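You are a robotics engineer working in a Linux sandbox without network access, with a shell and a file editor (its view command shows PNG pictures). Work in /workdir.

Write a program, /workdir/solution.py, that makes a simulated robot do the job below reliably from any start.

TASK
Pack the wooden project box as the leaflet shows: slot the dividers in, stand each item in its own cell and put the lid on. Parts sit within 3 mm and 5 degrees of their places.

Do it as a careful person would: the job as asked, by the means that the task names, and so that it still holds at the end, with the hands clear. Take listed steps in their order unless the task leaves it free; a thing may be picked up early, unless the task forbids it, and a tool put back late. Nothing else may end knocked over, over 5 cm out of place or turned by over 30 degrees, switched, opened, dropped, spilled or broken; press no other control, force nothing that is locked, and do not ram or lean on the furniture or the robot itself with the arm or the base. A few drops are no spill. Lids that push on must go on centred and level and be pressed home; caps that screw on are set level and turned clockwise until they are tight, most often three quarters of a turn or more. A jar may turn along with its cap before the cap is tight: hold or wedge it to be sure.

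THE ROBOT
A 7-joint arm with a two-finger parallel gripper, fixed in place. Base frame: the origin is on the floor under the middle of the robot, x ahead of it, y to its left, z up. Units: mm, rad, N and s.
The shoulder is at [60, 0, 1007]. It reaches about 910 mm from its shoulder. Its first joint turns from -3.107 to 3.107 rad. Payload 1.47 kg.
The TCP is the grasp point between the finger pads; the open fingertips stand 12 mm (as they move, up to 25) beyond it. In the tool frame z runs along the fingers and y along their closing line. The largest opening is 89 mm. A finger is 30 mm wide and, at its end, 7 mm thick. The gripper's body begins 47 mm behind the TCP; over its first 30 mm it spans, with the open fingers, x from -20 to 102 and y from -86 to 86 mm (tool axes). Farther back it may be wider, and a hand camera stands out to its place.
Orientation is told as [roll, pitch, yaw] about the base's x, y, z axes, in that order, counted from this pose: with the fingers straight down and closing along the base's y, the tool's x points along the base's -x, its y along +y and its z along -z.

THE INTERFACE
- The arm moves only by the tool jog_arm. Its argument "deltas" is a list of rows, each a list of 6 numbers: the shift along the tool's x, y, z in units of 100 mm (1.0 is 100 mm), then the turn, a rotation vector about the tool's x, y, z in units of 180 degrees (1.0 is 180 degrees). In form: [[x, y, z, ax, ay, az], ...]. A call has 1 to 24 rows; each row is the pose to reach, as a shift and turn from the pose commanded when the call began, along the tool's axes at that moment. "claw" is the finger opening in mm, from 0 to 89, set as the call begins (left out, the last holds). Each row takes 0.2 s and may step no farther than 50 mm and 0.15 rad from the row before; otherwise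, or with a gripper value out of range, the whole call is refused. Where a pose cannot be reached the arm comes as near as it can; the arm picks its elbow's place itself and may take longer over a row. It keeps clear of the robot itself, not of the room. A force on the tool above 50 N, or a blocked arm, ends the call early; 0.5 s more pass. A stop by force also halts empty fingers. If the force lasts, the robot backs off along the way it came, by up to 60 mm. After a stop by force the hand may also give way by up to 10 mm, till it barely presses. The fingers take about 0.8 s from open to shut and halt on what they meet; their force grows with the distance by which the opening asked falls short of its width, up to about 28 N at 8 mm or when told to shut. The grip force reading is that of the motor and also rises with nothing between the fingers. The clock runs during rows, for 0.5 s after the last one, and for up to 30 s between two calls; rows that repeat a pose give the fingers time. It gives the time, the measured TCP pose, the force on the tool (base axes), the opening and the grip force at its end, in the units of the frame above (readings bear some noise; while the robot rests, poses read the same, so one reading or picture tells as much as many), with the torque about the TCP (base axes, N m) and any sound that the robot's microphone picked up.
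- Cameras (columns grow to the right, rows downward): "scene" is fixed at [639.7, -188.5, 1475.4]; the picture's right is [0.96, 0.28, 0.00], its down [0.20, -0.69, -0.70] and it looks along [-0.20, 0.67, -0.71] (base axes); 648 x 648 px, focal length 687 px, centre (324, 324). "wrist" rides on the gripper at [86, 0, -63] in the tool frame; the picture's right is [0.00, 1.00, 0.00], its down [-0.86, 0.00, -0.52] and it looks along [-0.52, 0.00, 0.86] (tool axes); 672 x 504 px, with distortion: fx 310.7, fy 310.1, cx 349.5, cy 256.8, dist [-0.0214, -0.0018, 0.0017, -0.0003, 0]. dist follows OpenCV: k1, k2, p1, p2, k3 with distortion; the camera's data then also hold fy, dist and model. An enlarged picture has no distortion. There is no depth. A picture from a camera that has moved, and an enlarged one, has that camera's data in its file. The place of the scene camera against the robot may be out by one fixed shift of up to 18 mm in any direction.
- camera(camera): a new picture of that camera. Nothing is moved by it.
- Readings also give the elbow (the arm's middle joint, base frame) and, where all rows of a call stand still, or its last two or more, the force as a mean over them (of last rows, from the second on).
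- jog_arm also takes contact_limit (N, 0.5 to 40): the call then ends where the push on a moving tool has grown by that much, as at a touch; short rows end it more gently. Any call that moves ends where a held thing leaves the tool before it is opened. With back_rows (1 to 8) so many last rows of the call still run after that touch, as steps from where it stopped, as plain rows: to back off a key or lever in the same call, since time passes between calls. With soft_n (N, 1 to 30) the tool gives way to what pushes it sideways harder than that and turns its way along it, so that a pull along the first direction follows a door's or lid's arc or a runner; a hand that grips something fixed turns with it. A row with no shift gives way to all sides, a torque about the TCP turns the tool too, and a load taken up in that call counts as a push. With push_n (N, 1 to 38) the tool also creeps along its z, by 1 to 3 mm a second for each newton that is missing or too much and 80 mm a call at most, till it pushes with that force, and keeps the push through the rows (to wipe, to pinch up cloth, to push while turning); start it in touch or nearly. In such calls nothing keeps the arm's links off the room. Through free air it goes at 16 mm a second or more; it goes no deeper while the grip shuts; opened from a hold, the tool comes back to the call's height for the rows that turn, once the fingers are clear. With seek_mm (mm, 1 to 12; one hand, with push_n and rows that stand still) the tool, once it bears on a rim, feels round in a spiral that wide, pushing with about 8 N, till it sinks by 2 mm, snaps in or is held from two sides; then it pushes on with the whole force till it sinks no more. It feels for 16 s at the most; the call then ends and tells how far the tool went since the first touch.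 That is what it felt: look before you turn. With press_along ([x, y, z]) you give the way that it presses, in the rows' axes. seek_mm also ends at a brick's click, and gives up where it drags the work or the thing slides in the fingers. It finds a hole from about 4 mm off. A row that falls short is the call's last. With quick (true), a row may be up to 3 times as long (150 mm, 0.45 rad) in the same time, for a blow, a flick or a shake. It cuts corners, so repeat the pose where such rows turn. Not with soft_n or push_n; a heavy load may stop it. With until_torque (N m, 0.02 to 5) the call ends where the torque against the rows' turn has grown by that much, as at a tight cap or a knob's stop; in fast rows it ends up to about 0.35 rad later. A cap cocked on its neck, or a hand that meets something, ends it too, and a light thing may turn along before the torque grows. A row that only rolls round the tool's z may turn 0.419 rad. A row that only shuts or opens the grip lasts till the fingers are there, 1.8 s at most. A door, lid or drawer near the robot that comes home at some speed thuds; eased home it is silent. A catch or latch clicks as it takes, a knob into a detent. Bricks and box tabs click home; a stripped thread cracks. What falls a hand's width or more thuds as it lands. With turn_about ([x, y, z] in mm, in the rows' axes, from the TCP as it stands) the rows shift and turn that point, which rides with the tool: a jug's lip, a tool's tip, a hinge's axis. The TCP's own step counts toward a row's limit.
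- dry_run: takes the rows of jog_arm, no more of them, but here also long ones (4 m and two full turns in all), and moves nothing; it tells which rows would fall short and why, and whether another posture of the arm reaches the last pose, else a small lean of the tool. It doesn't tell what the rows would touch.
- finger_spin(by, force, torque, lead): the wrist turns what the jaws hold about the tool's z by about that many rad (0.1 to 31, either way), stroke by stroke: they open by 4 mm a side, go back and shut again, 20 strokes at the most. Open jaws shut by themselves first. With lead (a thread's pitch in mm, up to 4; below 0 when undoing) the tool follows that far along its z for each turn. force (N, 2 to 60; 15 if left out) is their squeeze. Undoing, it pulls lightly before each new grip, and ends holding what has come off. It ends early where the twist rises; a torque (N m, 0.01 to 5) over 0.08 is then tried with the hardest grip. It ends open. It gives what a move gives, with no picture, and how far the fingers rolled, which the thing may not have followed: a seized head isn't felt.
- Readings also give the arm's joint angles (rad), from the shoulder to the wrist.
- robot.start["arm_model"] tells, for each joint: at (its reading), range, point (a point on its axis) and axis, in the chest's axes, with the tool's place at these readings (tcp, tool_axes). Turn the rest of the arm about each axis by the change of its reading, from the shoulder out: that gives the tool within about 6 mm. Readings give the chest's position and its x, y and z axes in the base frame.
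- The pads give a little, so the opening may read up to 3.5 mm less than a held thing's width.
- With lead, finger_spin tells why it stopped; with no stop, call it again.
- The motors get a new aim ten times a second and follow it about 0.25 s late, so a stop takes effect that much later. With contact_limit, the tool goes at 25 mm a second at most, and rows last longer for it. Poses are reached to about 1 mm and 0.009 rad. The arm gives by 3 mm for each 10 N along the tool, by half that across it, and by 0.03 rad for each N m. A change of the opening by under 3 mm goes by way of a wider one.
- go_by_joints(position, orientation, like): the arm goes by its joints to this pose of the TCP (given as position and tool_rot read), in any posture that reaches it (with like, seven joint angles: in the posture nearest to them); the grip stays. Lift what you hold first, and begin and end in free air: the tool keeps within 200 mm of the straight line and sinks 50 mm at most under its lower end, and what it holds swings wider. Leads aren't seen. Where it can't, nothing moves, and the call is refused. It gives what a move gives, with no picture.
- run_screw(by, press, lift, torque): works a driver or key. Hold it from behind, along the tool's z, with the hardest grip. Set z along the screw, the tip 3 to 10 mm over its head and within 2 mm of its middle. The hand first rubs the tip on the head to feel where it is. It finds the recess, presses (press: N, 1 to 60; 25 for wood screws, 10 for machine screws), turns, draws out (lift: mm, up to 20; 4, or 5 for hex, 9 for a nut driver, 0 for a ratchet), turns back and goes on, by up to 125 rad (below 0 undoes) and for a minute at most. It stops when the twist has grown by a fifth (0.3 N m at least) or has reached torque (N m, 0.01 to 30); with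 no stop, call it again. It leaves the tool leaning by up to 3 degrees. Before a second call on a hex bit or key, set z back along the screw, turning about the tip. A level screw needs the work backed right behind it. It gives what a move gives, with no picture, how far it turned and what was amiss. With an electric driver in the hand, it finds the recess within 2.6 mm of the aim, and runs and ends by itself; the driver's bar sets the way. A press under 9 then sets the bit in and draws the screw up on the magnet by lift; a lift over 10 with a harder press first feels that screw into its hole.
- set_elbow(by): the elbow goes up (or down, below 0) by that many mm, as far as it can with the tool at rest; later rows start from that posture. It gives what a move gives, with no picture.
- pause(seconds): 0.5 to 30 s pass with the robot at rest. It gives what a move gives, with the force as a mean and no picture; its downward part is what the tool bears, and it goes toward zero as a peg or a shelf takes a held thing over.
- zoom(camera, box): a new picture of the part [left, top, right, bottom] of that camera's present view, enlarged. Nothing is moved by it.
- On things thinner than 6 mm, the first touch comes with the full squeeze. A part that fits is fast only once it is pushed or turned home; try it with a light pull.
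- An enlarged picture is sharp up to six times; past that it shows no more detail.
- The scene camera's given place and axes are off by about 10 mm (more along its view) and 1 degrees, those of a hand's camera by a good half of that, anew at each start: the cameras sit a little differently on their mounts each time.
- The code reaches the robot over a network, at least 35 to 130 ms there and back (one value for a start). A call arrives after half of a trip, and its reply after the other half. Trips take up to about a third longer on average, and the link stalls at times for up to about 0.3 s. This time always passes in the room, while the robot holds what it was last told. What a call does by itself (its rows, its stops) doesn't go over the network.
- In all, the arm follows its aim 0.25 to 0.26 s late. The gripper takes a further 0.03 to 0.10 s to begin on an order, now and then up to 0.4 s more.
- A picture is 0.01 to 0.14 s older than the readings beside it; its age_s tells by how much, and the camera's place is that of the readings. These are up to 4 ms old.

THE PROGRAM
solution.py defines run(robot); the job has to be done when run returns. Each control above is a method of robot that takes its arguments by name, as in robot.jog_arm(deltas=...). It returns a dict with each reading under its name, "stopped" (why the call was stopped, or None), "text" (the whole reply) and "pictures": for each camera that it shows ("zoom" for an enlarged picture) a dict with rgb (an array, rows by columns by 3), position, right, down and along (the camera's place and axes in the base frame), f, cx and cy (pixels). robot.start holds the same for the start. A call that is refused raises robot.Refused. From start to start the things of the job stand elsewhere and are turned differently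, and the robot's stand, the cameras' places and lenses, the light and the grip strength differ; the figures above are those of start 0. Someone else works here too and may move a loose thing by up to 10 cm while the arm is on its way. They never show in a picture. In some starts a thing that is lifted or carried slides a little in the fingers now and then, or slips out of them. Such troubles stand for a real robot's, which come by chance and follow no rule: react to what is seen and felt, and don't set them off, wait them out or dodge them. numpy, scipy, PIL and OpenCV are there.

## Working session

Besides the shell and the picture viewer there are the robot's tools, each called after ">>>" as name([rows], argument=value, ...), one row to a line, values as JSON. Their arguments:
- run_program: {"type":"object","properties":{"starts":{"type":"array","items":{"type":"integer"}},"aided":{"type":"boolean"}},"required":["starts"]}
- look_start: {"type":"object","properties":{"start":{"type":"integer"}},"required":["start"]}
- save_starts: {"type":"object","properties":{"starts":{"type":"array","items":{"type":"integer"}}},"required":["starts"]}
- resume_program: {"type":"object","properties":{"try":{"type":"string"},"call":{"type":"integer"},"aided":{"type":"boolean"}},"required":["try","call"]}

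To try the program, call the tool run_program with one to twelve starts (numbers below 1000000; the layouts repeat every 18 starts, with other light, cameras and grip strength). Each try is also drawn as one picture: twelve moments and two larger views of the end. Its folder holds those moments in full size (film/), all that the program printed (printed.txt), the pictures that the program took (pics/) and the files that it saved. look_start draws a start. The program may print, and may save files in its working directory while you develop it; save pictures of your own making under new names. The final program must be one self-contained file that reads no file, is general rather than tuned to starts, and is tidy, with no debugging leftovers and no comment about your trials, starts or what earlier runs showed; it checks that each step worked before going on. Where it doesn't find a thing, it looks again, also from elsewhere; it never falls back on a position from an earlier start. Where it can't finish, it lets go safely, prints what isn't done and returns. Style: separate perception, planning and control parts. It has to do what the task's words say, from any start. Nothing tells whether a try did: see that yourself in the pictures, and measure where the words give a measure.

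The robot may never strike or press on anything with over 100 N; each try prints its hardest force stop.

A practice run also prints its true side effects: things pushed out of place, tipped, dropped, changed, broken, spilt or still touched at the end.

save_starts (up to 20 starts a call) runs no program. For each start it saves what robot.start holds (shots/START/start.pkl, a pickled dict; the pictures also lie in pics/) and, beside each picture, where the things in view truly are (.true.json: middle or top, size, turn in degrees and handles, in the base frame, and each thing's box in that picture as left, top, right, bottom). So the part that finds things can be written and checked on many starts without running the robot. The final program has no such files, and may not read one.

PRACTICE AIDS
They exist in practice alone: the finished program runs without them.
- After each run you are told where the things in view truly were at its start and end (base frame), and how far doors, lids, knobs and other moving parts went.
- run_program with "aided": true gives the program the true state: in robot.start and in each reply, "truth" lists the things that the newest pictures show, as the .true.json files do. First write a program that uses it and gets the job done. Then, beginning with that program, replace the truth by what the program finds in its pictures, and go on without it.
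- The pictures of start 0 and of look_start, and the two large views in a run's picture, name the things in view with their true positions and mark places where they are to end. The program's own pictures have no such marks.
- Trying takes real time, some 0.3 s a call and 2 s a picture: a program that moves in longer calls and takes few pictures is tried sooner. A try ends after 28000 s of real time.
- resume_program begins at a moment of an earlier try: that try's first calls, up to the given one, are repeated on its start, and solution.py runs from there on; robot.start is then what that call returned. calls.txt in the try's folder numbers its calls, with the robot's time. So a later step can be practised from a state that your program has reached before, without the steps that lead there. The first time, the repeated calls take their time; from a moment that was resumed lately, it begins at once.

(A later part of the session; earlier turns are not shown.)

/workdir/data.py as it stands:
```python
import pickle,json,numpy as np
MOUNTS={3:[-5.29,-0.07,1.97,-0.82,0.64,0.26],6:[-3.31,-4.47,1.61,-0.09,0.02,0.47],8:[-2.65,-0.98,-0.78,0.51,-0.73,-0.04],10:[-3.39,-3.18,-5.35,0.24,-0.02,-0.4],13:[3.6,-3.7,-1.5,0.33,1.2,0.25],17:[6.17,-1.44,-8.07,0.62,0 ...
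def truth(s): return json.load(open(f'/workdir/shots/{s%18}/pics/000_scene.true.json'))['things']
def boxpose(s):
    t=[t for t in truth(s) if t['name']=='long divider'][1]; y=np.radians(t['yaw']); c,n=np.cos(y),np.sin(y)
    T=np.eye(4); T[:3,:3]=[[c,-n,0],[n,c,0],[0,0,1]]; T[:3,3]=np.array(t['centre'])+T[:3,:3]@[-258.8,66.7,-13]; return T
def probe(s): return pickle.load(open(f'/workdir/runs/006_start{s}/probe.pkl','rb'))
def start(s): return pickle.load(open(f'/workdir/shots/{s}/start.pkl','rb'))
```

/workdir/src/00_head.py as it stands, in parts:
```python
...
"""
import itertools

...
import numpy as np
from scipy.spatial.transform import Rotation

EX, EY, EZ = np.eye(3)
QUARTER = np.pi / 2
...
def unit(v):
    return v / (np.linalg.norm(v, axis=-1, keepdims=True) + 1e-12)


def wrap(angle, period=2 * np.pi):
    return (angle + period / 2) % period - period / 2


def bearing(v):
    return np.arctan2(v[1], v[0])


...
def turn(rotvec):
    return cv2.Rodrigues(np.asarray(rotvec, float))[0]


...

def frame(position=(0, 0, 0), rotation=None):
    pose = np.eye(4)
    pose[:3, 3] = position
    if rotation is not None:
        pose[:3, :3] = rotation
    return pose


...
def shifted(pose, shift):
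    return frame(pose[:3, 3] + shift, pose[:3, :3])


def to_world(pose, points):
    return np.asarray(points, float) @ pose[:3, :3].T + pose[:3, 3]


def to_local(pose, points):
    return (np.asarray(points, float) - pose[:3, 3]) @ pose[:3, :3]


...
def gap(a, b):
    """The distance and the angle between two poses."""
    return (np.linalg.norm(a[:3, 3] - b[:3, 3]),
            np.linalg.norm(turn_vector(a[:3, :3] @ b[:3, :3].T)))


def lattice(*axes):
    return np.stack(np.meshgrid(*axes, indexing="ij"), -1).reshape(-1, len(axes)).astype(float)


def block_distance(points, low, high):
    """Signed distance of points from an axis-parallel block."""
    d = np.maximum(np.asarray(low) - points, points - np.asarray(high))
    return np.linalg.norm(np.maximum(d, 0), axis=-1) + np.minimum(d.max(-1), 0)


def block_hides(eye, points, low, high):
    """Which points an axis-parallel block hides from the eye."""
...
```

View /workdir/v/a.png

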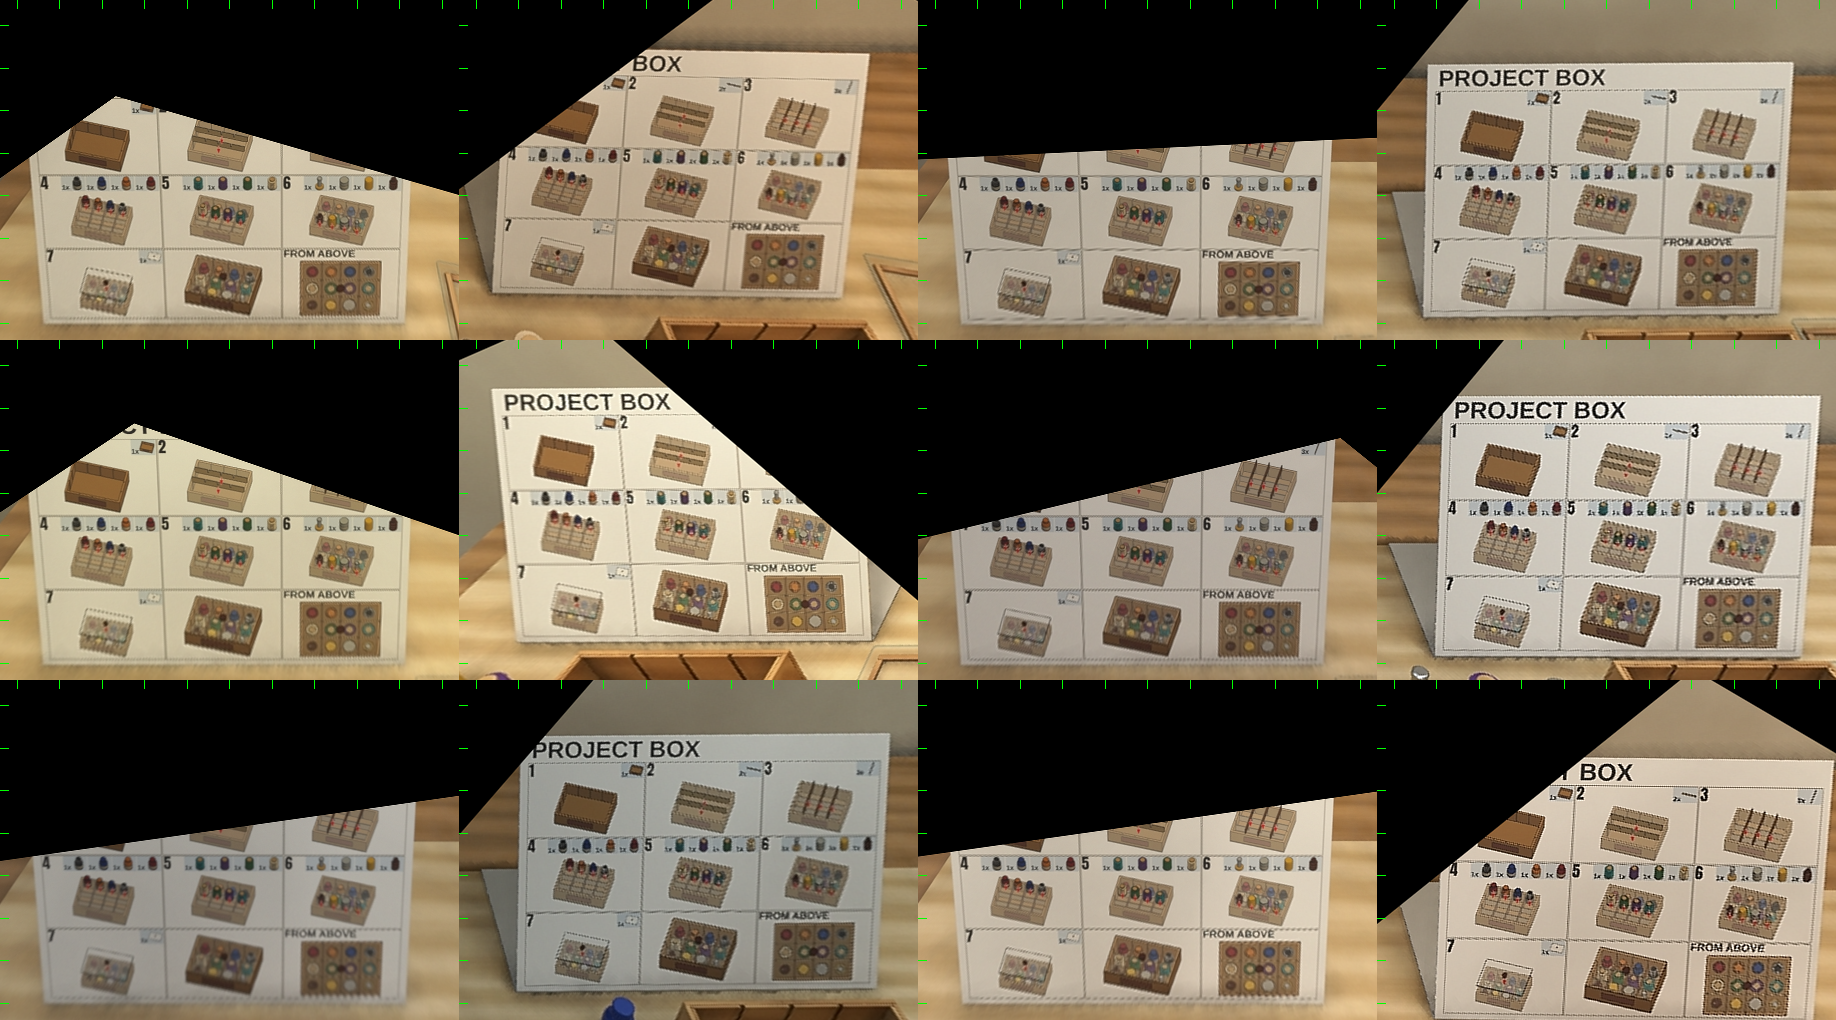

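```bash
cd /workdir && cat > src/10_shapes.py <<'E'

# ----------------------------------------------------------------------------------------
# Shapes. Each has its origin in the middle of its foot. It tells its distance from points,
# what it hides, and the edges and painted patches that it shows to an eye.
# ----------------------------------------------------------------------------------------

ANY = np.zeros(3)
SIDES = (EX, -EX, EY, -EY)


def line(start, end, bright=ANY, facing=ANY, step=4.0):
    """Points of a straight edge: place, tangent, brighter side, side it is seen from."""
    start, end = np.asarray(start, float), np.asarray(end, float)
    count = max(2, round(np.linalg.norm(end - start) / step))
    points = start + np.outer((np.arange(count) + 0.5) / count, end - start)
    return np.c_[points, np.tile(np.r_[unit(end - start), bright, facing], (count, 1))]


def rectangle(half, z, outward=0, step=4.0):
    """The edges of a level rectangle; outward is 1 or -1 if the outer or inner side is brighter."""
    half = np.r_[half, 0]
    return [line((n - np.cross(EZ, n)) * half + z * EZ, (n + np.cross(EZ, n)) * half + z * EZ,
                 outward * n, step=step) for n in SIDES]


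def block_skin(low, high, step):
    """Points spread over the faces of a block."""
    points = lattice(*(np.linspace(a, b, int(np.ceil(abs(b - a) / step)) + 1)
                       for a, b in zip(low, high)))
    return points[(np.isclose(points, low) | np.isclose(points, high)).any(1)]


class Blocks:
    """A shape made of axis-parallel blocks, each given by two opposite corners."""

    is_round = False

    def __init__(self, blocks, lines=(), paints=()):
        self.blocks = np.sort(np.array(blocks, float), axis=1)
        self.lines = np.vstack([np.zeros((0, 12)), *lines])
        self.paints = dict(paints)
        self.low, self.high = self.blocks[:, 0].min(0), self.blocks[:, 1].max(0)
        self.middle = (self.low + self.high) / 2
        self.radius = np.linalg.norm(self.high - self.middle)

    @functools.cached_property
    def skin(self):
        return np.vstack([block_skin(low, high, max(5, 0.4 * min(high - low)))
                          for low, high in self.blocks])

    def distance(self, points):
        return np.min([block_distance(points, *block) for block in self.blocks], axis=0)

    def hides(self, eye, points, margin=-0.3):
        return np.any([block_hides(eye, points, low - margin, high + margin)
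                       for low, high in self.blocks], axis=0)

    def edges(self, eye):
        points, facing = self.lines[:, :3], self.lines[:, 9:]
        faced = ~facing.any(1) | ((unit(eye - points) * facing).sum(1) > 0.1)
        return self.lines[faced & ~self.hides(eye, points), :9]

    def patches(self, eye):
        return {paint: points[~self.hides(eye, points)] for paint, points in self.paints.items()}


class Round:
    """A turned shape. Its profile lists radius, height and the paint from there upward."""

    is_round = True
    STEPS = 40

    def __init__(self, *profile):
        corners, paints = [(0, profile[0][1])], [None]
        for a, b in zip(profile, profile[1:] + ((0, profile[-1][1]),)):
            count = int(np.ceil(np.hypot(b[0] - a[0], b[1] - a[1]) / 3))
            corners += list(np.linspace(a[:2], b[:2], count, endpoint=False))
            paints += [a[2]] * count
        self.r, self.z = np.array(corners + [(0, profile[-1][1])], float).T
        self.paints = np.array(paints)
        self.height, self.girth = self.z[-1], self.r.max()
        self.middle = EZ * (self.z[0] + self.height) / 2
        self.radius = np.hypot(self.girth, self.height - self.middle[2])
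        angles = np.arange(self.STEPS) * 2 * np.pi / self.STEPS
        self.out = np.stack([np.cos(angles), np.sin(angles), 0 * angles], -1)
        self.rings = self.r[:, None, None] * self.out + self.z[:, None, None] * EZ
        self.faces = (self.rings[1:] + self.rings[:-1]) / 2
        self.slope = unit(np.c_[np.diff(self.r), np.diff(self.z)])
        self.normals = self.slope[:, 1, None, None] * self.out - self.slope[:, 0, None, None] * EZ
        self.skin = self.rings[self.r > 0.4 * self.girth, ::2].reshape(-1, 3)

    def radius_at(self, z):
        return np.interp(z, self.z, self.r)

    def distance(self, points):
        z = points[..., 2]
        beside = (np.hypot(points[..., 0], points[..., 1])
                  - self.radius_at(np.clip(z, self.z[0] + 0.01, self.height - 0.01)))
        beyond = np.maximum(self.z[0] - z, z - self.height)
        return np.where((beside > 0) & (beyond > 0), np.hypot(beside, beyond),
                        np.maximum(beside, beyond))

    def hides(self, eye, points, margin=-0.3):
        along = np.arange(1.0, 2 * self.radius, 2.0)[:, None, None]
        toward = unit(eye - points)
        skip = np.maximum(((self.middle - points) * toward).sum(1) - self.radius, 0)
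        return (self.distance(points + toward * (skip[:, None] + along)) < margin).any(0)

    def edges(self, eye):
        """The outline: ring arcs where the surface turns away, and the flanks between them."""
        faced = ((eye - self.faces) * self.normals).sum(-1) > 0
        ring, step = np.nonzero(faced[1:] != faced[:-1])
        a, b = self.slope[ring], self.slope[ring + 1]
        convex = a[:, 0] * b[:, 1] > a[:, 1] * b[:, 0]
        rows = [np.c_[self.rings[ring + 1, step], np.cross(EZ, self.out[step])][convex]]
        r, z = self.faces[:, 0, 0], self.faces[:, 0, 2]
        dr, dz = self.slope.T
        cosine = (r * dz + (eye[2] - z) * dr) / (dz * np.hypot(eye[0], eye[1]) + 1e-9)
        for side in (1, -1):
            angle = bearing(eye) + side * np.arccos(np.clip(cosine, -1, 1))
            x, y = np.cos(angle), np.sin(angle)
            rows.append(np.c_[r * x, r * y, z, dr * x, dr * y, dz][abs(cosine) < 1])
        rows = np.vstack(rows)
        rows = rows[~self.hides(eye, rows[:, :3])]
        return np.c_[rows, np.zeros((len(rows), 3))]

    def patches(self, eye):
        faced = (unit(eye - self.faces) * self.normals).sum(-1) > 0.25
        faced[:, 1::2] = False
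        faced &= (self.paints.astype(bool) & (self.faces[:, 0, 0] > 3))[:, None]
        points, paints = self.faces[faced], self.paints[np.nonzero(faced)[0]]
        seen = ~self.hides(eye, points)
        return {paint: points[seen & (paints == paint)] for paint in sorted(set(paints))}


BOARD_HALF, BOARD_THICKNESS = np.array([399.0, 280.0]), 9.0
BOX_INNER, BOX_OUTER = np.array([104.0, 75.1, 0]), np.array([112.3, 83.35, 0])
BOX_FLOOR, BOX_RIM = 5.0, 70.2
GROOVES_X, GROOVES_Y, GROOVE_HALF = (-52.0, 0.0, 52.0), (25.0, -25.0), 2.38
CELLS_X, CELLS_Y = (-78.0, -26.0, 26.0, 78.0), (50.0, 0.0, -50.0)
DIVIDER_HEIGHT, DIVIDER_HALF, NOTCH_HALF = 36.0, 1.5, 2.2
RACK_PITCH, RACK_RAIL = 31.0, 55.0
LID_PLATE, LID_FRAME = np.array([112.5, 83.5]), np.array([102.5, 73.5])
LID_BAR, LID_LIP = 6.0, 6.0
LEAFLET_LEAN = np.radians(30)


def box_shape():
    blocks = [(-BOX_OUTER, BOX_OUTER + BOX_FLOOR * EZ)]
    lines = rectangle(BOX_OUTER[:2], BOX_RIM, step=8)
    for n in SIDES:
        t = np.cross(EZ, n)
        blocks.append((n * BOX_INNER - t * BOX_OUTER, (n + t) * BOX_OUTER + BOX_RIM * EZ))
        for z, bright in ((BOX_RIM, n), (BOX_FLOOR, -n)):
            lines.append(line((n - t) * BOX_INNER + z * EZ, (n + t) * BOX_INNER + z * EZ,
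                              bright, -n, 6))
        for groove, side in itertools.product(GROOVES_Y if n[0] else GROOVES_X, (1, -1)):
            foot = n * BOX_INNER + t * (groove + side * GROOVE_HALF)
            lines.append(line(foot + 10 * EZ, foot + (BOX_RIM - 2) * EZ, side * t, -n, 6))
    return Blocks(blocks, lines)


def divider_shape(length, paint, notches_up=()):
    x, y, z = length / 2, DIVIDER_HALF, DIVIDER_HEIGHT
    lines, faces = [], []
    for side in (1, -1):
        lines.append(line((-x, side * y, z), (x, side * y, z), -side * EY, side * EY, 6))
        lines.append(line((-x, side * y, z), (x, side * y, z), ANY, -side * EY, 6))
        lines.append(line((side * x, -y, z), (side * x, y, z)))
        for end in (x, -x):
            lines.append(line((end, side * y, 2), (end, side * y, z - 1), ANY, side * EY, 2))
        for notch in notches_up:
            at = notch + side * NOTCH_HALF
            lines.append(line((at, -y, z), (at, y, z), side * EX, step=1))
        faces.append(lattice(np.linspace(8 - x, x - 8, 10), [side * y], [z - 12, z - 4]))
    return Blocks([((-x, -y, 0), (x, y, z))], lines, {paint: np.vstack(faces)})


def rack_shape(dividers):
    """The rack with its dividers, which stand side by side from the back to the front."""
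    reach = RACK_PITCH * len(dividers) / 2
    blocks = [((x - 6, -reach, 0), (x + 6, reach, 12)) for x in (RACK_RAIL, -RACK_RAIL)]
    lines, paints = [], {}
    for slot, shape in enumerate(dividers):
        shift = rack_slot(slot)
        blocks.append(shape.blocks[0] + shift)
        lines.append(shape.lines + np.r_[shift, np.zeros(9)])
        for paint, points in shape.paints.items():
            paints[paint] = np.vstack([paints.get(paint, np.zeros((0, 3))), points + shift])
    return Blocks(blocks, lines, paints)


def rack_slot(slot):
    return EY * RACK_PITCH * (2 - slot)


class Lid(Blocks):
    """A clear plate with a wooden frame under it and a knob on top."""

    def __init__(self):
        outer, inner = np.r_[LID_FRAME, 0], np.r_[LID_FRAME - LID_BAR, 0]
        bars = [(n * inner - np.cross(EZ, n) * outer, (n + np.cross(EZ, n)) * outer + LID_LIP * EZ)
                for n in SIDES]
        super().__init__(bars, rectangle(outer[:2], LID_LIP, step=6)
                         + rectangle(inner[:2], LID_LIP, step=6))
        self.plate = np.r_[-LID_PLATE, LID_LIP], np.r_[LID_PLATE, LID_LIP + 4]
        self.knob = Round((7, 10, "rosewood"), (7, 22, "rosewood"), (11.5, 24, "rosewood"),
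                          (11.5, 34.5, "rosewood"), (10, 36, "rosewood"))
        self.radius = np.linalg.norm(LID_PLATE)
        self.skin = np.vstack([self.skin[::4], block_skin(*self.plate, 20)])

    def distance(self, points):
        return np.minimum(block_distance(points, *self.plate), self.knob.distance(points))

    def edges(self, eye):
        return np.vstack([super().edges(eye), self.knob.edges(eye)])

    def patches(self, eye):
        return self.knob.patches(eye)


def bottle(paint):
    return Round((15.6, 0, None), (16.4, 1.5, paint), (16.4, 8, None), (16.4, 28, paint),
                 (16.4, 37, paint), (11.4, 42, paint), (11.4, 57.8, paint), (10.4, 59, paint))


def spool(paint):
    return Round((18, 0, None), (18, 3, None), (17, 3, paint), (17, 50, paint), (16, 51, paint),
                 (10.5, 51, None), (10.5, 56, "beech"))


def fingertip(opening):
    """How far the fingertips stand beyond the TCP."""
    return np.sqrt(55 ** 2 - ((opening - 17) / 2) ** 2) - 29.8


@functools.lru_cache(maxsize=None)
def hand_shape(opening):
    """Fingers, linkage, body, camera and wrist in the tool frame."""
    y, tip = opening / 2, fingertip(opening)
    finger = [((-15, y, tip - 40), (15, y + 7, tip)),
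              ((-8, y + 7, tip - 44), (8, y + 12.5, tip - 6)),
              ((-13, y + 2, tip - 52), (13, y + 24, tip - 42)),
              ((-13, y / 2, tip - 80), (13, 0.8 * y + 51, tip - 52))]
    blocks = [np.array(block) * (1, side, 1) for block in finger for side in (1, -1)]
    return Blocks(blocks + [((-27, -51, -110), (27, 51, -47)), ((-40, -50, -270), (40, 50, -110)),
                            ((-56, -25, -112), (-27, 25, -75)), ((27, -7, -125), (75, 7, -75)),
                            ((88, -15, -85), (104, 15, -50))])


BOX, LID = box_shape(), Lid()
BOARD = Blocks([(np.r_[-BOARD_HALF, 0], np.r_[BOARD_HALF, BOARD_THICKNESS])],
               rectangle(BOARD_HALF, BOARD_THICKNESS, -1, 10))
LEAFLET = Blocks([((-212, 0, 0), (212, 3, 300))],
                 [line((-212, 0, z), (212, 0, z), step=8) for z in (0, 300)]
                 + [line((x, 0, 0), (x, 0, 300), step=8) for x in (-212, 212)],
                 {"paper": lattice((-207, -72, 66, 207), [0], np.linspace(15, 255, 7))})
LONG, SHORT = divider_shape(214, "maple", GROOVES_X), divider_shape(156, "walnut")
RACK = rack_shape([LONG, LONG, SHORT, SHORT, SHORT])

# What the leaflet shows, in its order: name, shape and place in the box (x right, y back).
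DIVIDERS = ([(f"long divider {i + 1}", LONG, frame((0, y, BOX_FLOOR)))
             for i, y in enumerate(GROOVES_Y)]
            + [(f"short divider {i + 1}", SHORT, frame((x, 0, BOX_FLOOR), turn(QUARTER * EZ)))
               for i, x in enumerate(GROOVES_X)])
ROWS = ([(f"{paint} bottle", bottle(paint)) for paint in ("red", "orange", "blue", "black")],
        [(f"{paint} spool", spool(paint)) for paint in ("cream", "green", "purple", "teal")],
        [("edge slicker", Round(*((r, z, "rosewood") for r, z in (
            (13.4, 0), (14.4, 1), (14.4, 9), (10.5, 13), (14.4, 17), (14.4, 22), (11.5, 25),
            (14.4, 28), (14.4, 35), (8.8, 41), (8.8, 56), (6, 59))))),
         ("beeswax stick", Round((15, 0, "yellow"), (16, 1, "yellow"), (16, 53, "yellow"),
                                 (14.3, 55, "yellow"))),
         ("rivet tin", Round((18.2, 0, None), (18.2, 44, None), (18.5, 44, None),
                             (18.5, 53, None), (17.5, 54, "steel"))),
         ("leather stamp", Round((14.7, 0, "brass"), (14.7, 7, "brass"), (7, 12, None),
                                 (7, 51, None), (8.8, 51, None), (8.8, 56, None),
                                 (6.5, 58, "steel")))])
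ITEMS = [(name, shape, frame((x, y, BOX_FLOOR)))
         for row, y in zip(ROWS, CELLS_Y) for (name, shape), x in zip(row, CELLS_X)]


@dataclasses.dataclass(eq=False)
class Thing:
    """A shape at a pose."""

    shape: object
    pose: np.ndarray

    @property
    def middle(self):
        return to_world(self.pose, self.shape.middle)

    def distance(self, points):
        return self.shape.distance(to_local(self.pose, points))

    def hides(self, eye, points, margin):
        return self.shape.hides(to_local(self.pose, eye), to_local(self.pose, points), margin)

E
sed -i 's/^import itertools/import dataclasses\nimport functools\nimport itertools/' src/00_head.py
cat > src/20_see.py <<'E'

# ----------------------------------------------------------------------------------------
# Perception: search pictures for a shape, then fit its edges
# ----------------------------------------------------------------------------------------

OPPONENT = np.float32([[0.33, 0.34, 0.33], [1, -1, 0], [0.35, 0.35, -0.7]])
DIRECTIONS = 12
BOARD_COLOUR = np.float32([185, 150, 95])

# Brightness, redness and yellowness of each paint in light that gives the board its colour
# above, and by how much each of the three varies.
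PAINTS = {}


def tones(rgb, black):
    """Logarithmic brightness, redness and yellowness."""
    return cv2.transform(cv2.log(rgb.astype(np.float32) + black), OPPONENT)


def sample(image, pixels, interpolation=cv2.INTER_LINEAR):
    return cv2.remap(image, pixels.astype(np.float32), None, interpolation)


def thinned(rows, count):
    return rows[np.linspace(0, len(rows) - 1, count).astype(int)] if len(rows) > count else rows


class Camera:
    """What is learnt of a camera: how it is off its told place, and its colour balance."""

    def __init__(self, shift, angle):
        self.spread = np.repeat([shift, angle], 3)
        self.error = np.zeros(6)
        self.gain = np.ones(3, np.float32)


class View:
    """One picture, with the hand that may block parts of it."""

    def __init__(self, picture, camera, hand):
        self.rgb, self.camera, self.hand = np.asarray(picture["rgb"], np.uint8), camera, hand
        self.f, self.centre = picture["f"], np.array([picture["cx"], picture["cy"]]) - 0.5
        self.size = np.array(self.rgb.shape[1::-1])
        axes = np.array([picture["right"], picture["down"], picture["along"]]).T
        self.told = frame(picture["position"], Rotation.from_matrix(axes).as_matrix())
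        self.tones = cv2.GaussianBlur(tones(self.rgb, 60), (0, 0), 0.8)
        self.maps = {}

    @property
    def pose(self):
        return self.told @ frame(self.camera.error[:3], turn(self.camera.error[3:]))

    @property
    def eye(self):
        return to_world(self.told, self.camera.error[:3])

    def project(self, points):
        local = to_local(self.pose, points)
        return local[..., :2] / np.maximum(local[..., 2:], 1) * self.f + self.centre

    def shows(self, points, blockers=()):
        """Which points lie in the picture, hidden neither by the hand nor by the blockers."""
        pixels = self.project(points)
        seen = ((pixels > 5) & (pixels < self.size - 6)).all(-1)
        for thing in (self.hand, *blockers):
            if seen.any():
                seen[seen] = ~thing.hides(self.eye, points[seen], 1.0)
        return seen

    def edges_of(self, thing, blockers=()):
        """Points, tangents, brighter sides and apparent lengths of the edges that show."""
        rows = thing.shape.edges(to_local(thing.pose, self.eye))
        points = to_world(thing.pose, rows[:, :3])
        seen = self.shows(points, blockers)
        points, rows, rotation = points[seen], rows[seen], thing.pose[:3, :3]
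        tangents = rows[:, 3:6] @ rotation.T
        lengths = np.linalg.norm(np.cross(unit(points - self.eye), tangents), axis=1)
        return points, tangents, rows[:, 6:9] @ rotation.T, lengths

    def edge_map(self, slack):
        """For each direction, one under the other: is such an edge within slack pixels?"""
        if slack not in self.maps:
            gx, gy = (cv2.Sobel(self.tones, cv2.CV_32F, *d, scale=1 / 8) for d in ((1, 0), (0, 1)))
            xx, xy, yy = (cv2.transform(g, np.ones((1, 3))) for g in (gx * gx, gx * gy, gy * gy))
            energy = xx + yy + 1e-9
            strength = energy / (cv2.dilate(energy, np.ones((3, 3))) + 0.014 ** 2)
            disc = cv2.getStructuringElement(cv2.MORPH_ELLIPSE, (2 * slack + 1,) * 2)
            layers = []
            for angle in np.arange(DIRECTIONS) * np.pi / DIRECTIONS:
                c, s = float(np.cos(angle)), float(np.sin(angle))
                across = (s * s * xx - 2 * c * s * xy + c * c * yy) / energy
                layer = 1 + 254 * strength * cv2.pow(across, 6)
                layers.append(cv2.dilate(layer.astype(np.uint8), disc))
            self.maps[slack] = np.vstack(layers)
        return self.maps[slack]

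    def paint_map(self, paint):
        """How like the paint each pixel is."""
        if paint not in self.maps:
            mean, spread = np.float32(PAINTS[paint])
            off = (tones(cv2.blur(self.rgb, (3, 3)) * self.camera.gain, 20) - mean) / spread
            likeness = 1 / (1 + (cv2.transform(off * off, np.ones((1, 3))) / 8) ** 2)
            self.maps[paint] = (1 + 254 * likeness).astype(np.uint8)
        return self.maps[paint]

    def tally(self, image, points, weights, shifts, layers=0):
        """For each shift of the points: the weighted sum of a map, and the weight in the picture."""
        pose = self.pose
        a, b = np.float32(to_local(pose, points)), np.float32(shifts @ pose[:3, :3])
        scale = np.float32(self.f) / np.maximum(a[:, 2, None] + b[:, 2], 1)
        u, v = ((a[:, i, None] + b[:, i]) * scale + np.float32(self.centre[i]) for i in (0, 1))
        u[(v < 0) | (v > self.size[1] - 1)] = -1
        v += np.float32(np.reshape(layers, (-1, 1)) * self.size[1])
        values = cv2.remap(image, u, v, cv2.INTER_NEAREST)
        return np.array([np.float32(weights) @ values / 255, np.float32(weights) @ (values > 0)])


def likeness(thing, views, shifts, slack, blockers=()):
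    """How well the thing's edges and paints match the views (0 to 1), for each shift of it."""
    edges, paints = np.zeros((2, len(shifts))), {}
    for view in views:
        points, tangents, _, lengths = view.edges_of(thing, blockers)
        if len(points) < 8:
            continue
        keep = thinned(np.arange(len(points)), 90)
        share = min(1.0, len(points) / 50)
        points, tangents, lengths = points[keep], tangents[keep], lengths[keep]
        du, dv = (view.project(points + tangents) - view.project(points)).T
        layers = np.round(np.arctan2(dv, du) / np.pi * DIRECTIONS) % DIRECTIONS
        pixels = max(1, round(slack * view.f / (view.eye[2] - thing.pose[2, 3])))
        edges += view.tally(view.edge_map(pixels), points, share * lengths / lengths.sum(),
                            shifts, layers)
        for paint, spots in thing.shape.patches(to_local(thing.pose, view.eye)).items():
            spots = to_world(thing.pose, thinned(spots, 24))
            spots = spots[view.shows(spots, blockers)]
            if len(spots):
                paints[paint] = paints.get(paint, 0) + view.tally(
                    view.paint_map(paint), spots, np.ones(len(spots)), shifts)
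    score = edges[0] / (edges[1] + 0.1)
    for matched, seen in paints.values():
        score *= ((matched + 0.5) / (seen + 2)) ** (0.7 / len(paints))
    return score


def search(shape, rotations, views, centre, span, step, blockers=(), count=3):
    """The best few (score, thing) with one of the rotations, within span of a level centre."""
    offsets = np.arange(-span, span + step / 2, step)
    shifts, found = lattice(offsets, offsets, [0]), []
    for rotation in rotations:
        thing = Thing(shape, frame(centre - rotation @ shape.middle, rotation))
        score = likeness(thing, views, shifts, 0.5 * step, blockers)
        found.append((score.max(), Thing(shape, shifted(thing.pose, shifts[score.argmax()]))))
    return best(found, count)


def best(scored, count):
    return sorted(scored, key=lambda entry: -entry[0])[:count]


def match_edges(view, thing, reach, blockers):
    """Looks across each edge of the thing for the picture's edge, up to reach mm away."""
    points, tangents, bright, lengths = view.edges_of(thing, blockers)
    if not len(points):
        return points, points, lengths, lengths, lengths
    rays = points - view.eye
    normals = unit(np.cross(rays, tangents))
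    pixel = np.linalg.norm(rays, axis=1)[:, None] / view.f
    spread = np.linspace(-1, 1, 41)
    offsets = spread * np.maximum(reach, 1.5 * pixel)
    ahead, behind = (sum(sample(view.tones, view.project(
        (points + along * tangents)[:, None] + normals[:, None] * (offsets + side * pixel)[..., None]),
        cv2.INTER_CUBIC) for along in (-0.5, 0.5)) / 2 for side in (1, -1))
    sign = np.sign((normals * bright).sum(1))[:, None]
    contrast = np.where(sign != 0, sign * (ahead - behind)[..., 0],
                        np.linalg.norm(ahead - behind, axis=-1))
    peak = (contrast * np.exp(-0.5 * spread ** 2 * (reach > 1))).argmax(1)
    found = (abs(spread[peak]) < 1) & (contrast.max(1) > 0.025)
    return points, normals, offsets[np.arange(len(peak)), peak], lengths * found, lengths


def freedom(shift, rotation=(0, 0, 0), axes=np.eye(3)):
    """The motions that a fit may use, each as large as it is likely to be."""
    return np.kron(np.eye(2), axes) * np.r_[shift, rotation]


def fit(thing, views, motions, reaches=(4, 2, 1, 0.7), blockers=(), calibrate=None):
    """Moves the thing till its edges lie on those in the views; may calibrate a camera too.

    Returns the thing at its new pose and the share of its edges that were found there.
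    """
    moved, share = np.zeros(6), 0.0
    for reach in reaches:
        middle, rows = thing.middle, []
        for view in views:
            points, normals, offsets, weights, lengths = match_edges(view, thing, reach, blockers)
            own = np.c_[normals, np.cross(points - middle, normals)] @ motions
            axes = view.pose[:3, :3]
            mount = -np.c_[normals @ axes, np.cross(points - view.eye, normals) @ axes]
            rows.append(np.c_[own, mount * view.camera.spread * (view.camera is calibrate),
                              offsets, weights, lengths])
        rows = np.vstack(rows)
        slopes, (offsets, weights, lengths) = rows[:, :12], rows[:, 12:].T
        so_far = np.r_[moved, calibrate.error / calibrate.spread if calibrate else np.zeros(6)]
        change = np.zeros(12)
        for scale in np.geomspace(reach, max(reach / 4, 0.2), 8):
            trust = weights / (scale ** 2 + (slopes @ change - offsets) ** 2) / 4
            change = np.linalg.solve(slopes.T @ (slopes * trust[:, None]) + np.eye(12),
                                     slopes.T @ (trust * offsets) - so_far)
        moved += change[:6]
        twist = motions @ change[:6]
        thing = Thing(thing.shape, frame(middle + twist[:3], turn(twist[3:]))
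                      @ shifted(thing.pose, -middle))
        if calibrate:
            calibrate.error = calibrate.error + change[6:] * calibrate.spread
        share = weights[abs(slopes @ change - offsets) < 0.7 * reach].sum() / (lengths.sum() + 3)
    return thing, share

E
cat > dev.py <<'E'
import glob,sys,time,pickle,json
exec(''.join(open(f).read() for f in sorted(glob.glob('/workdir/src/*.py'))))
from data import *
np.set_printoptions(suppress=True,linewidth=200,precision=2)
R0=np.diag([-1.,1,-1])
def pviews(s,tags,cam=None):
    if cam is None:
        cam=Camera(5,.01); cam.error=np.array(MOUNTS[s])*[1,1,1,.01,.01,.01]
    out=[]
    for l in probe(s):
        if l['tag'] in tags or l['tag'].rstrip('0123456789') in tags:
            v=View(l['pic'],cam,Thing(hand_shape(round(l['opening'])),frame(l['pos'],Rotation.from_euler('xyz',l['rot']).as_matrix()@R0))); v.tag=l['tag']; v.truth=l['truth']; out.append(v)
    return out
def draw(v,things,k=1,crop=None,blockers=(),size=None,text=None):
    o=np.zeros(2)
    if crop is not None:
        c=v.project(crop[0]); r=crop[1]*v.f/to_local(v.pose,crop[0])[2]; k=size/(2*r); o=c-r; sz=(size,size)
    else: sz=tuple(int(x) for x in v.size*k)
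    im=cv2.warpAffine(v.rgb,np.array([[k,0,-k*o[0]],[0,k,-k*o[1]]],float),sz,flags=cv2.INTER_CUBIC)
    for t in things:
        for p in (v.project(v.edges_of(t,blockers)[0])-o)*k:
            cv2.circle(im,(int(round(p[0])),int(round(p[1]))),1 if min(sz)>400 else 0,(0,255,0),-1)
    if text: cv2.putText(im,text,(3,13),0,.45,(255,255,255),1)
    return im
def show(ims,n,name='a'):
    h=max(i.shape[0] for i in ims); w=max(i.shape[1] for i in ims)
    ims=[np.pad(i,((0,h-i.shape[0]),(0,w-i.shape[1]),(0,0))) for i in ims]
    while len(ims)%n: ims.append(ims[0]*0)
    cv2.imwrite(f'/workdir/v/{name}.png',np.vstack([np.hstack(ims[i:i+n]) for i in range(0,len(ims),n)])[...,::-1])
def true_items(s):
    T=[t for t in truth(s) if 'divider' not in t['name']]; out={}
    for (name,shape,_),t in zip(ITEMS,T):
        if not t['tilt']: out[name]=Thing(shape,frame([*t['centre'][:2],t['foot_top_z'][0]]))
    return out
E
cat > k.py <<'E'
from dev import *
ims=[]
for s in MOUNTS:
    cam=Camera(5,.01); V=pviews(s,['box','over','items','rack'],cam); t=time.time()
    b=Thing(BOX,shifted(boxpose(s),[2,-2,-5]))
    b,sh=fit(b,V,freedom([20]*3,[0,0,.05]),(8,6,4,2,1.2,.8,.8),calibrate=cam)
    print(s,b.pose[:3,3]-boxpose(s)[:3,3],np.degrees(bearing(b.pose[:,0])).round(2),cam.error*[1,1,1,100,100,100]-MOUNTS[s],round(sh,2),round(time.time()-t,1),[t['name'][:7] for t in truth(s)][12:])
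    if s in (8,13):
      I=true_items(s)
      for i,(name,shape,_) in enumerate(ITEMS):
        v=pviews(s,[f'close{i}'],cam)
        if v and name in I:
            t,sh=fit(I[name],v,freedom([3,3,0])); print('   ',name,t.pose[:3,3]-I[name].pose[:3,3],round(sh,2)); ims.append(draw(v[0],[t],crop=(t.middle,38),size=320))
show(ims,6)
E
python3 k.py
```

```text
3 [-1.09  0.36 -4.49] -45.0 [ 0.02  0.07 -0.32  0.01 -0.01 -0.02] 0.88 0.4 ['waxed t', 'edge sl', 'beeswax', 'rivet t']
6 [ 1.73 -1.82 -4.32] -44.9 [ 2.53  6.11 -2.17  0.64  0.24 -0.74] 0.21 0.3 ['waxed t', 'edge sl', 'beeswax', 'rivet t']
8 [ 1.54 -2.57 -3.74] -44.62 [ 2.85  4.64 -0.18  0.21  0.46 -0.53] 0.35 0.3 ['waxed t', 'edge sl', 'beeswax', 'rivet t']
    red bottle [-0.3  -5.65  0.  ] 0.7
    orange bottle [ 1.18 -5.39  0.  ] 0.68
    blue bottle [-0.89 -2.77  0.  ] 0.23
    black bottle [-5.48 -2.07  0.  ] 0.75
    cream spool [ 0.61 -4.76  0.  ] 0.48
    green spool [ 3.27 -0.67  0.  ] 0.23
    purple spool [-0.68 -5.95  0.  ] 0.79
    teal spool [ 0.31 -6.31  0.  ] 0.73
    edge slicker [ 2.2  -3.34  0.  ] 0.49
    beeswax stick [ 0.54 -6.56  0.  ] 0.81
    rivet tin [ 1.3 -3.7  0. ] 0.2
10 [ 2.22 -2.55 -4.74] -89.94 [ 3.65  1.97  3.94 -0.67  0.04  0.09] 0.23 0.3 ['waxed t', 'edge sl', 'beeswax', 'rivet t']
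13 [ 2.5  -1.97 -4.52] -44.91 [-5.45  3.5   1.33 -0.21 -0.61 -0.26] 0.13 0.3 ['waxed t', 'edge sl', 'beeswax', 'rivet t']
    red bottle [-2.79 -1.61  0.  ] 0.14
    orange bottle [-1.79 -1.15  0.  ] 0.14
    blue bottle [-3.42 -1.49  0.  ] 0.16
    black bottle [-3.86  0.53  0.  ] 0.25
    cream spool [-0.73 -3.81  0.  ] 0.28
    green spool [-1.11 -3.41  0.  ] 0.22
    purple spool [-0.03 -0.99  0.  ] 0.15
    teal spool [-1.66 -3.36  0.  ] 0.18
    edge slicker [-1.77 -1.5   0.  ] 0.28
    beeswax stick [-2.81  0.78  0.  ] 0.2
    rivet tin [-2.36 -1.13  0.  ] 0.17
17 [ 1.35 -2.2  -7.3 ] -45.3 [-6.09  0.94  8.87 -0.53 -0.3   0.43] 0.2 0.3 ['waxed t', 'edge sl', 'beeswax', 'rivet t']
```

View /workdir/v/a.png

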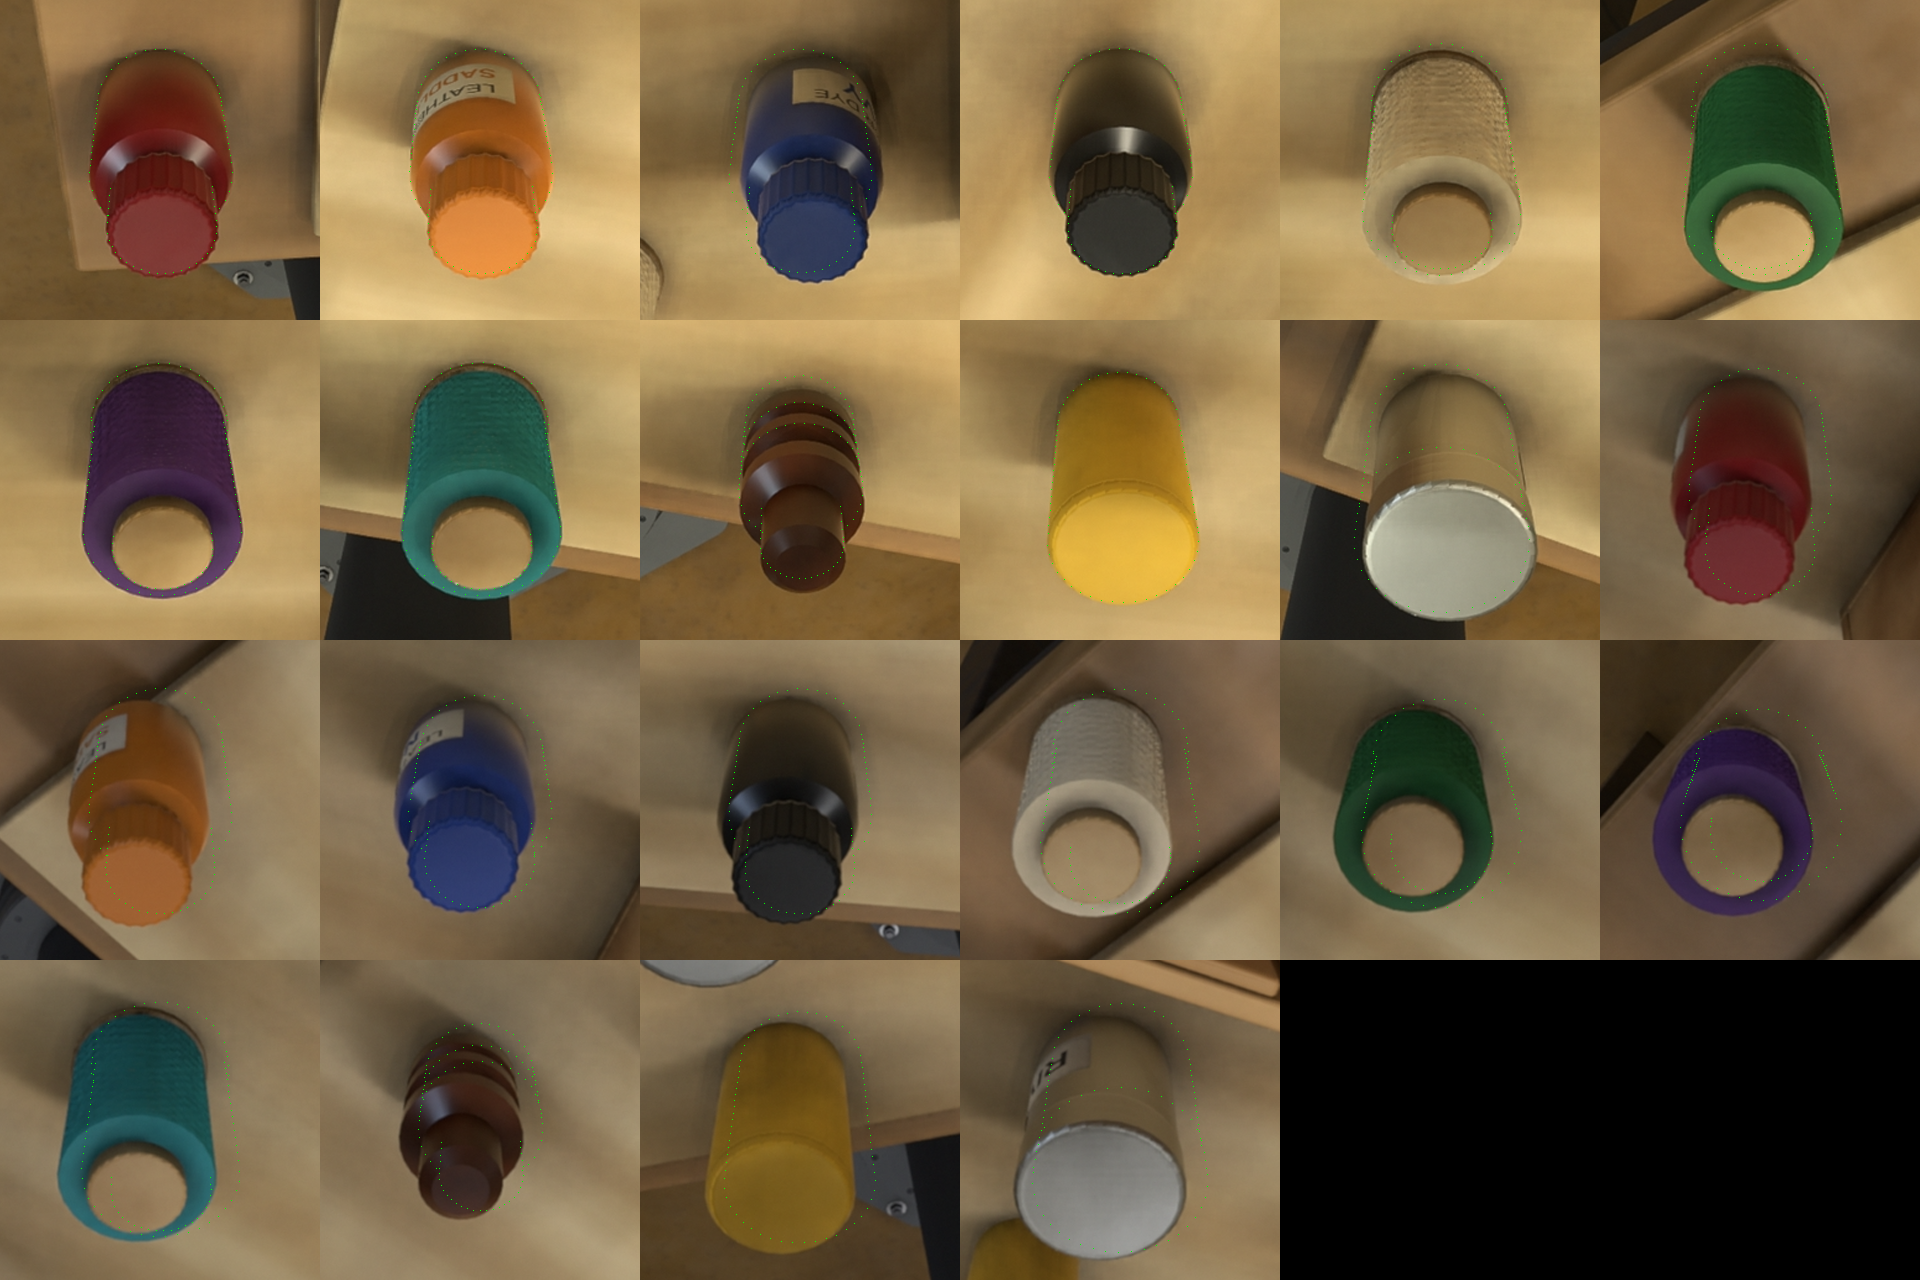

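```bash
cd /workdir && sed -i 's/66.7,-13\]/66.7,-18]/' data.py && sed -i 's/^from scipy.spatial/from scipy.optimize import least_squares\nfrom scipy.spatial/' src/00_head.py && cat >> src/20_see.py <<'E'

def yawed(rotation, angles):
    return [turn(angle * EZ) @ rotation for angle in angles]


def snap(thing, views, span, motions, angles=(0,), blockers=()):
    """A fine search within span of the thing's pose, then a fit."""
    _, thing = search(thing.shape, yawed(thing.pose[:3, :3], angles), views, thing.middle,
                      span, 1.5, blockers)[0]
    return fit(thing, views, motions, (2.5, 2, 1.2, 0.8), blockers)


def calibrate(camera, views, box, blockers=()):
    """Finds the box's pose and the camera's error that explain all the views together."""
    corners = lattice(*zip(BOX.low, BOX.high))
    sightings = []
    for view in views:
        ray = unit(box.middle - view.eye)
        tries = [snap(Thing(BOX, shifted(box.pose, depth * ray)), [view], 36,
                      freedom([10] * 3, [0.015] * 3), (-0.025, 0, 0.025), blockers)
                 for depth in (-8, 0, 8)]
        seen, share = max(tries, key=lambda entry: entry[1])
        sightings.append((view, view.project(to_world(seen.pose, corners)), share ** 2))

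    def box_pose(x):
        return frame(box.pose[:3, 3] + 20 * x[6:9], turn(0.05 * x[9] * EZ) @ box.pose[:3, :3])

    def misfit(x):
        camera.error = x[:6] * camera.spread
        points = to_world(box_pose(x), corners)
        return np.concatenate([x] + [weight * (view.project(points) - pixels).ravel()
                                     for view, pixels, weight in sightings])

    x = least_squares(misfit, np.zeros(10), loss="soft_l1").x
    camera.error = x[:6] * camera.spread
    return fit(Thing(BOX, box_pose(x)), views, freedom([5] * 3, (0, 0, 0.02)),
               (3, 2, 1.2, 0.8, 0.8), blockers, camera)


def find_flat(shape, views, centre, span, blockers=()):
    """Candidates for a level, twofold symmetric shape at any turn within span of centre."""
    rough = search(shape, yawed(np.eye(3), np.arange(0, np.pi, 0.05)), views, centre, span, 5,
                   blockers, 6)
    return best([search(shape, yawed(thing.pose[:3, :3], np.linspace(-0.04, 0.04, 7)), views,
                        thing.middle, 9, 1.5, blockers)[0] for _, thing in rough], 6)

E
cat > k.py <<'E'
from dev import *
ims=[]
for s in MOUNTS:
    cam=Camera(5,.01); V=pviews(s,['box','over'],cam); t=time.time()
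    b=Thing(BOX,shifted(boxpose(s),[12,-12,0]))
    b,sh=calibrate(cam,V,b)
    print(s,b.pose[:3,3]-boxpose(s)[:3,3],np.degrees(bearing(b.pose[:,0])).round(2),cam.error*[1,1,1,100,100,100]-MOUNTS[s],round(sh,2),round(time.time()-t,1))
for s in range(18):
    S=start(s); t=time.time(); v=View(S['pictures']['scene'],Camera(15,.017),Thing(hand_shape(89),frame(S['position'],Rotation.from_euler('xyz',S['tool_rot']).as_matrix()@R0)))
    P=v.pose; c=P[:3,3]+P[:3,2]*(784-P[2,3])/P[2,2]
    F=find_flat(BOX,[v],c,400)
    print(s,(c-boxpose(s)[:3,3]).round(),[(round(a,2),int(gap(b.pose,boxpose(s))[0])) for a,b in F],np.degrees(wrap(bearing(F[0][1].pose[:,0])-bearing(boxpose(s)[:,0]),np.pi)).round(1),round(time.time()-t,1))
E
python3 k.py | sed 's/np.float64//g'
```

```text
3 [-1.11  0.42  0.43] -45.36 [ 0.42  0.04 -0.18  0.01 -0.17  0.6 ] 0.89 1.0
6 [-2.07  0.61  0.39] -44.84 [ 6.61 11.2  -2.4   2.29 -1.55 -1.21] 0.23 1.0
8 [-0.98  0.2   1.26] -44.39 [ 1.35  2.24 -0.58 -0.39  1.08 -0.87] 0.18 0.9
10 [-1.15  1.55 -0.59] -89.62 [ 3.03  3.03  7.31  0.4  -0.4  -0.65] 0.43 1.0
13 [-0.84  0.27  0.13] -45.43 [-6.73  6.32  1.54  0.94 -0.55  0.27] 0.19 1.0
17 [-1.22  0.23  0.53] -45.16 [-8.44  5.29  6.05  1.02  0.65  0.09] 0.28 1.0
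0 [-31. -11.  35.] [((0.59), 41), ((0.58), 40), ((0.55), 40), ((0.54), 42), ((0.49), 56), ((0.47), 38)] 1.2 1.1
1 [-137.   18.   35.] [((0.68), 15), ((0.68), 16), ((0.67), 15), ((0.58), 14), ((0.55), 18), ((0.49), 54)] -1.2 1.2
2 [-34. -11.  35.] [((0.69), 8), ((0.69), 7), ((0.66), 8), ((0.55), 7), ((0.48), 10), ((0.47), 44)] 0.2 1.2
3 [-120.  -52.   35.] [((0.7), 30), ((0.69), 29), ((0.67), 29), ((0.6), 33), ((0.52), 30), ((0.5), 17)] -0.9 1.2
4 [-94.  35.  35.] [((0.6), 39), ((0.59), 37), ((0.59), 37), ((0.53), 38), ((0.52), 40), ((0.49), 58)] 0.2 1.2
5 [-95. -54.  35.] [((0.69), 27), ((0.68), 25), ((0.66), 26), ((0.59), 30), ((0.57), 27), ((0.5), 45)] -0.9 1.1
6 [-84. -49.  35.] [((0.72), 7), ((0.71), 7), ((0.66), 6), ((0.6), 8), ((0.59), 14), ((0.5), 36)] 0.4 1.1
7 [-75.  45.  35.] [((0.73), 20), ((0.73), 20), ((0.68), 20), ((0.66), 19), ((0.64), 27), ((0.51), 13)] 0.9 1.2
8 [-133.  -98.   35.] [((0.71), 25), ((0.71), 25), ((0.66), 27), ((0.6), 30), ((0.55), 32), ((0.53), 36)] 0.2 1.2
9 [-47. -33.  35.] [((0.68), 37), ((0.68), 37), ((0.61), 38), ((0.6), 42), ((0.53), 42), ((0.48), 38)] 0.2 1.1
10 [-125.   71.   35.] [((0.65), 24), ((0.64), 21), ((0.63), 23), ((0.59), 26), ((0.54), 22), ((0.49), 27)] 0.3 1.1
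11 [-95. -28.  35.] [((0.7), 28), ((0.68), 28), ((0.68), 26), ((0.61), 34), ((0.55), 27), ((0.54), 36)] 0.2 1.0
12 [-57. -46.  35.] [((0.7), 45), ((0.69), 45), ((0.68), 46), ((0.62), 49), ((0.59), 48), ((0.5), 71)] 2.5 1.1
13 [-93. -57.  35.] [((0.67), 24), ((0.67), 27), ((0.67), 25), ((0.59), 28), ((0.59), 26), ((0.5), 32)] 0.4 1.1
14 [-83. -13.  35.] [((0.65), 57), ((0.65), 57), ((0.63), 59), ((0.63), 60), ((0.58), 60), ((0.53), 70)] -0.4 1.0
15 [-32.  51.  35.] [((0.72), 50), ((0.72), 49), ((0.72), 51), ((0.63), 54), ((0.61), 51), ((0.5), 59)] 0.4 1.0
16 [-70. -25.  35.] [((0.74), 28), ((0.74), 28), ((0.7), 29), ((0.62), 32), ((0.58), 27), ((0.52), 38)] -0.4 1.1
17 [-150.  -49.   35.] [((0.7), 28), ((0.69), 28), ((0.64), 28), ((0.59), 25), ((0.5), 66), ((0.5), 21)] -1.7 1.1
```

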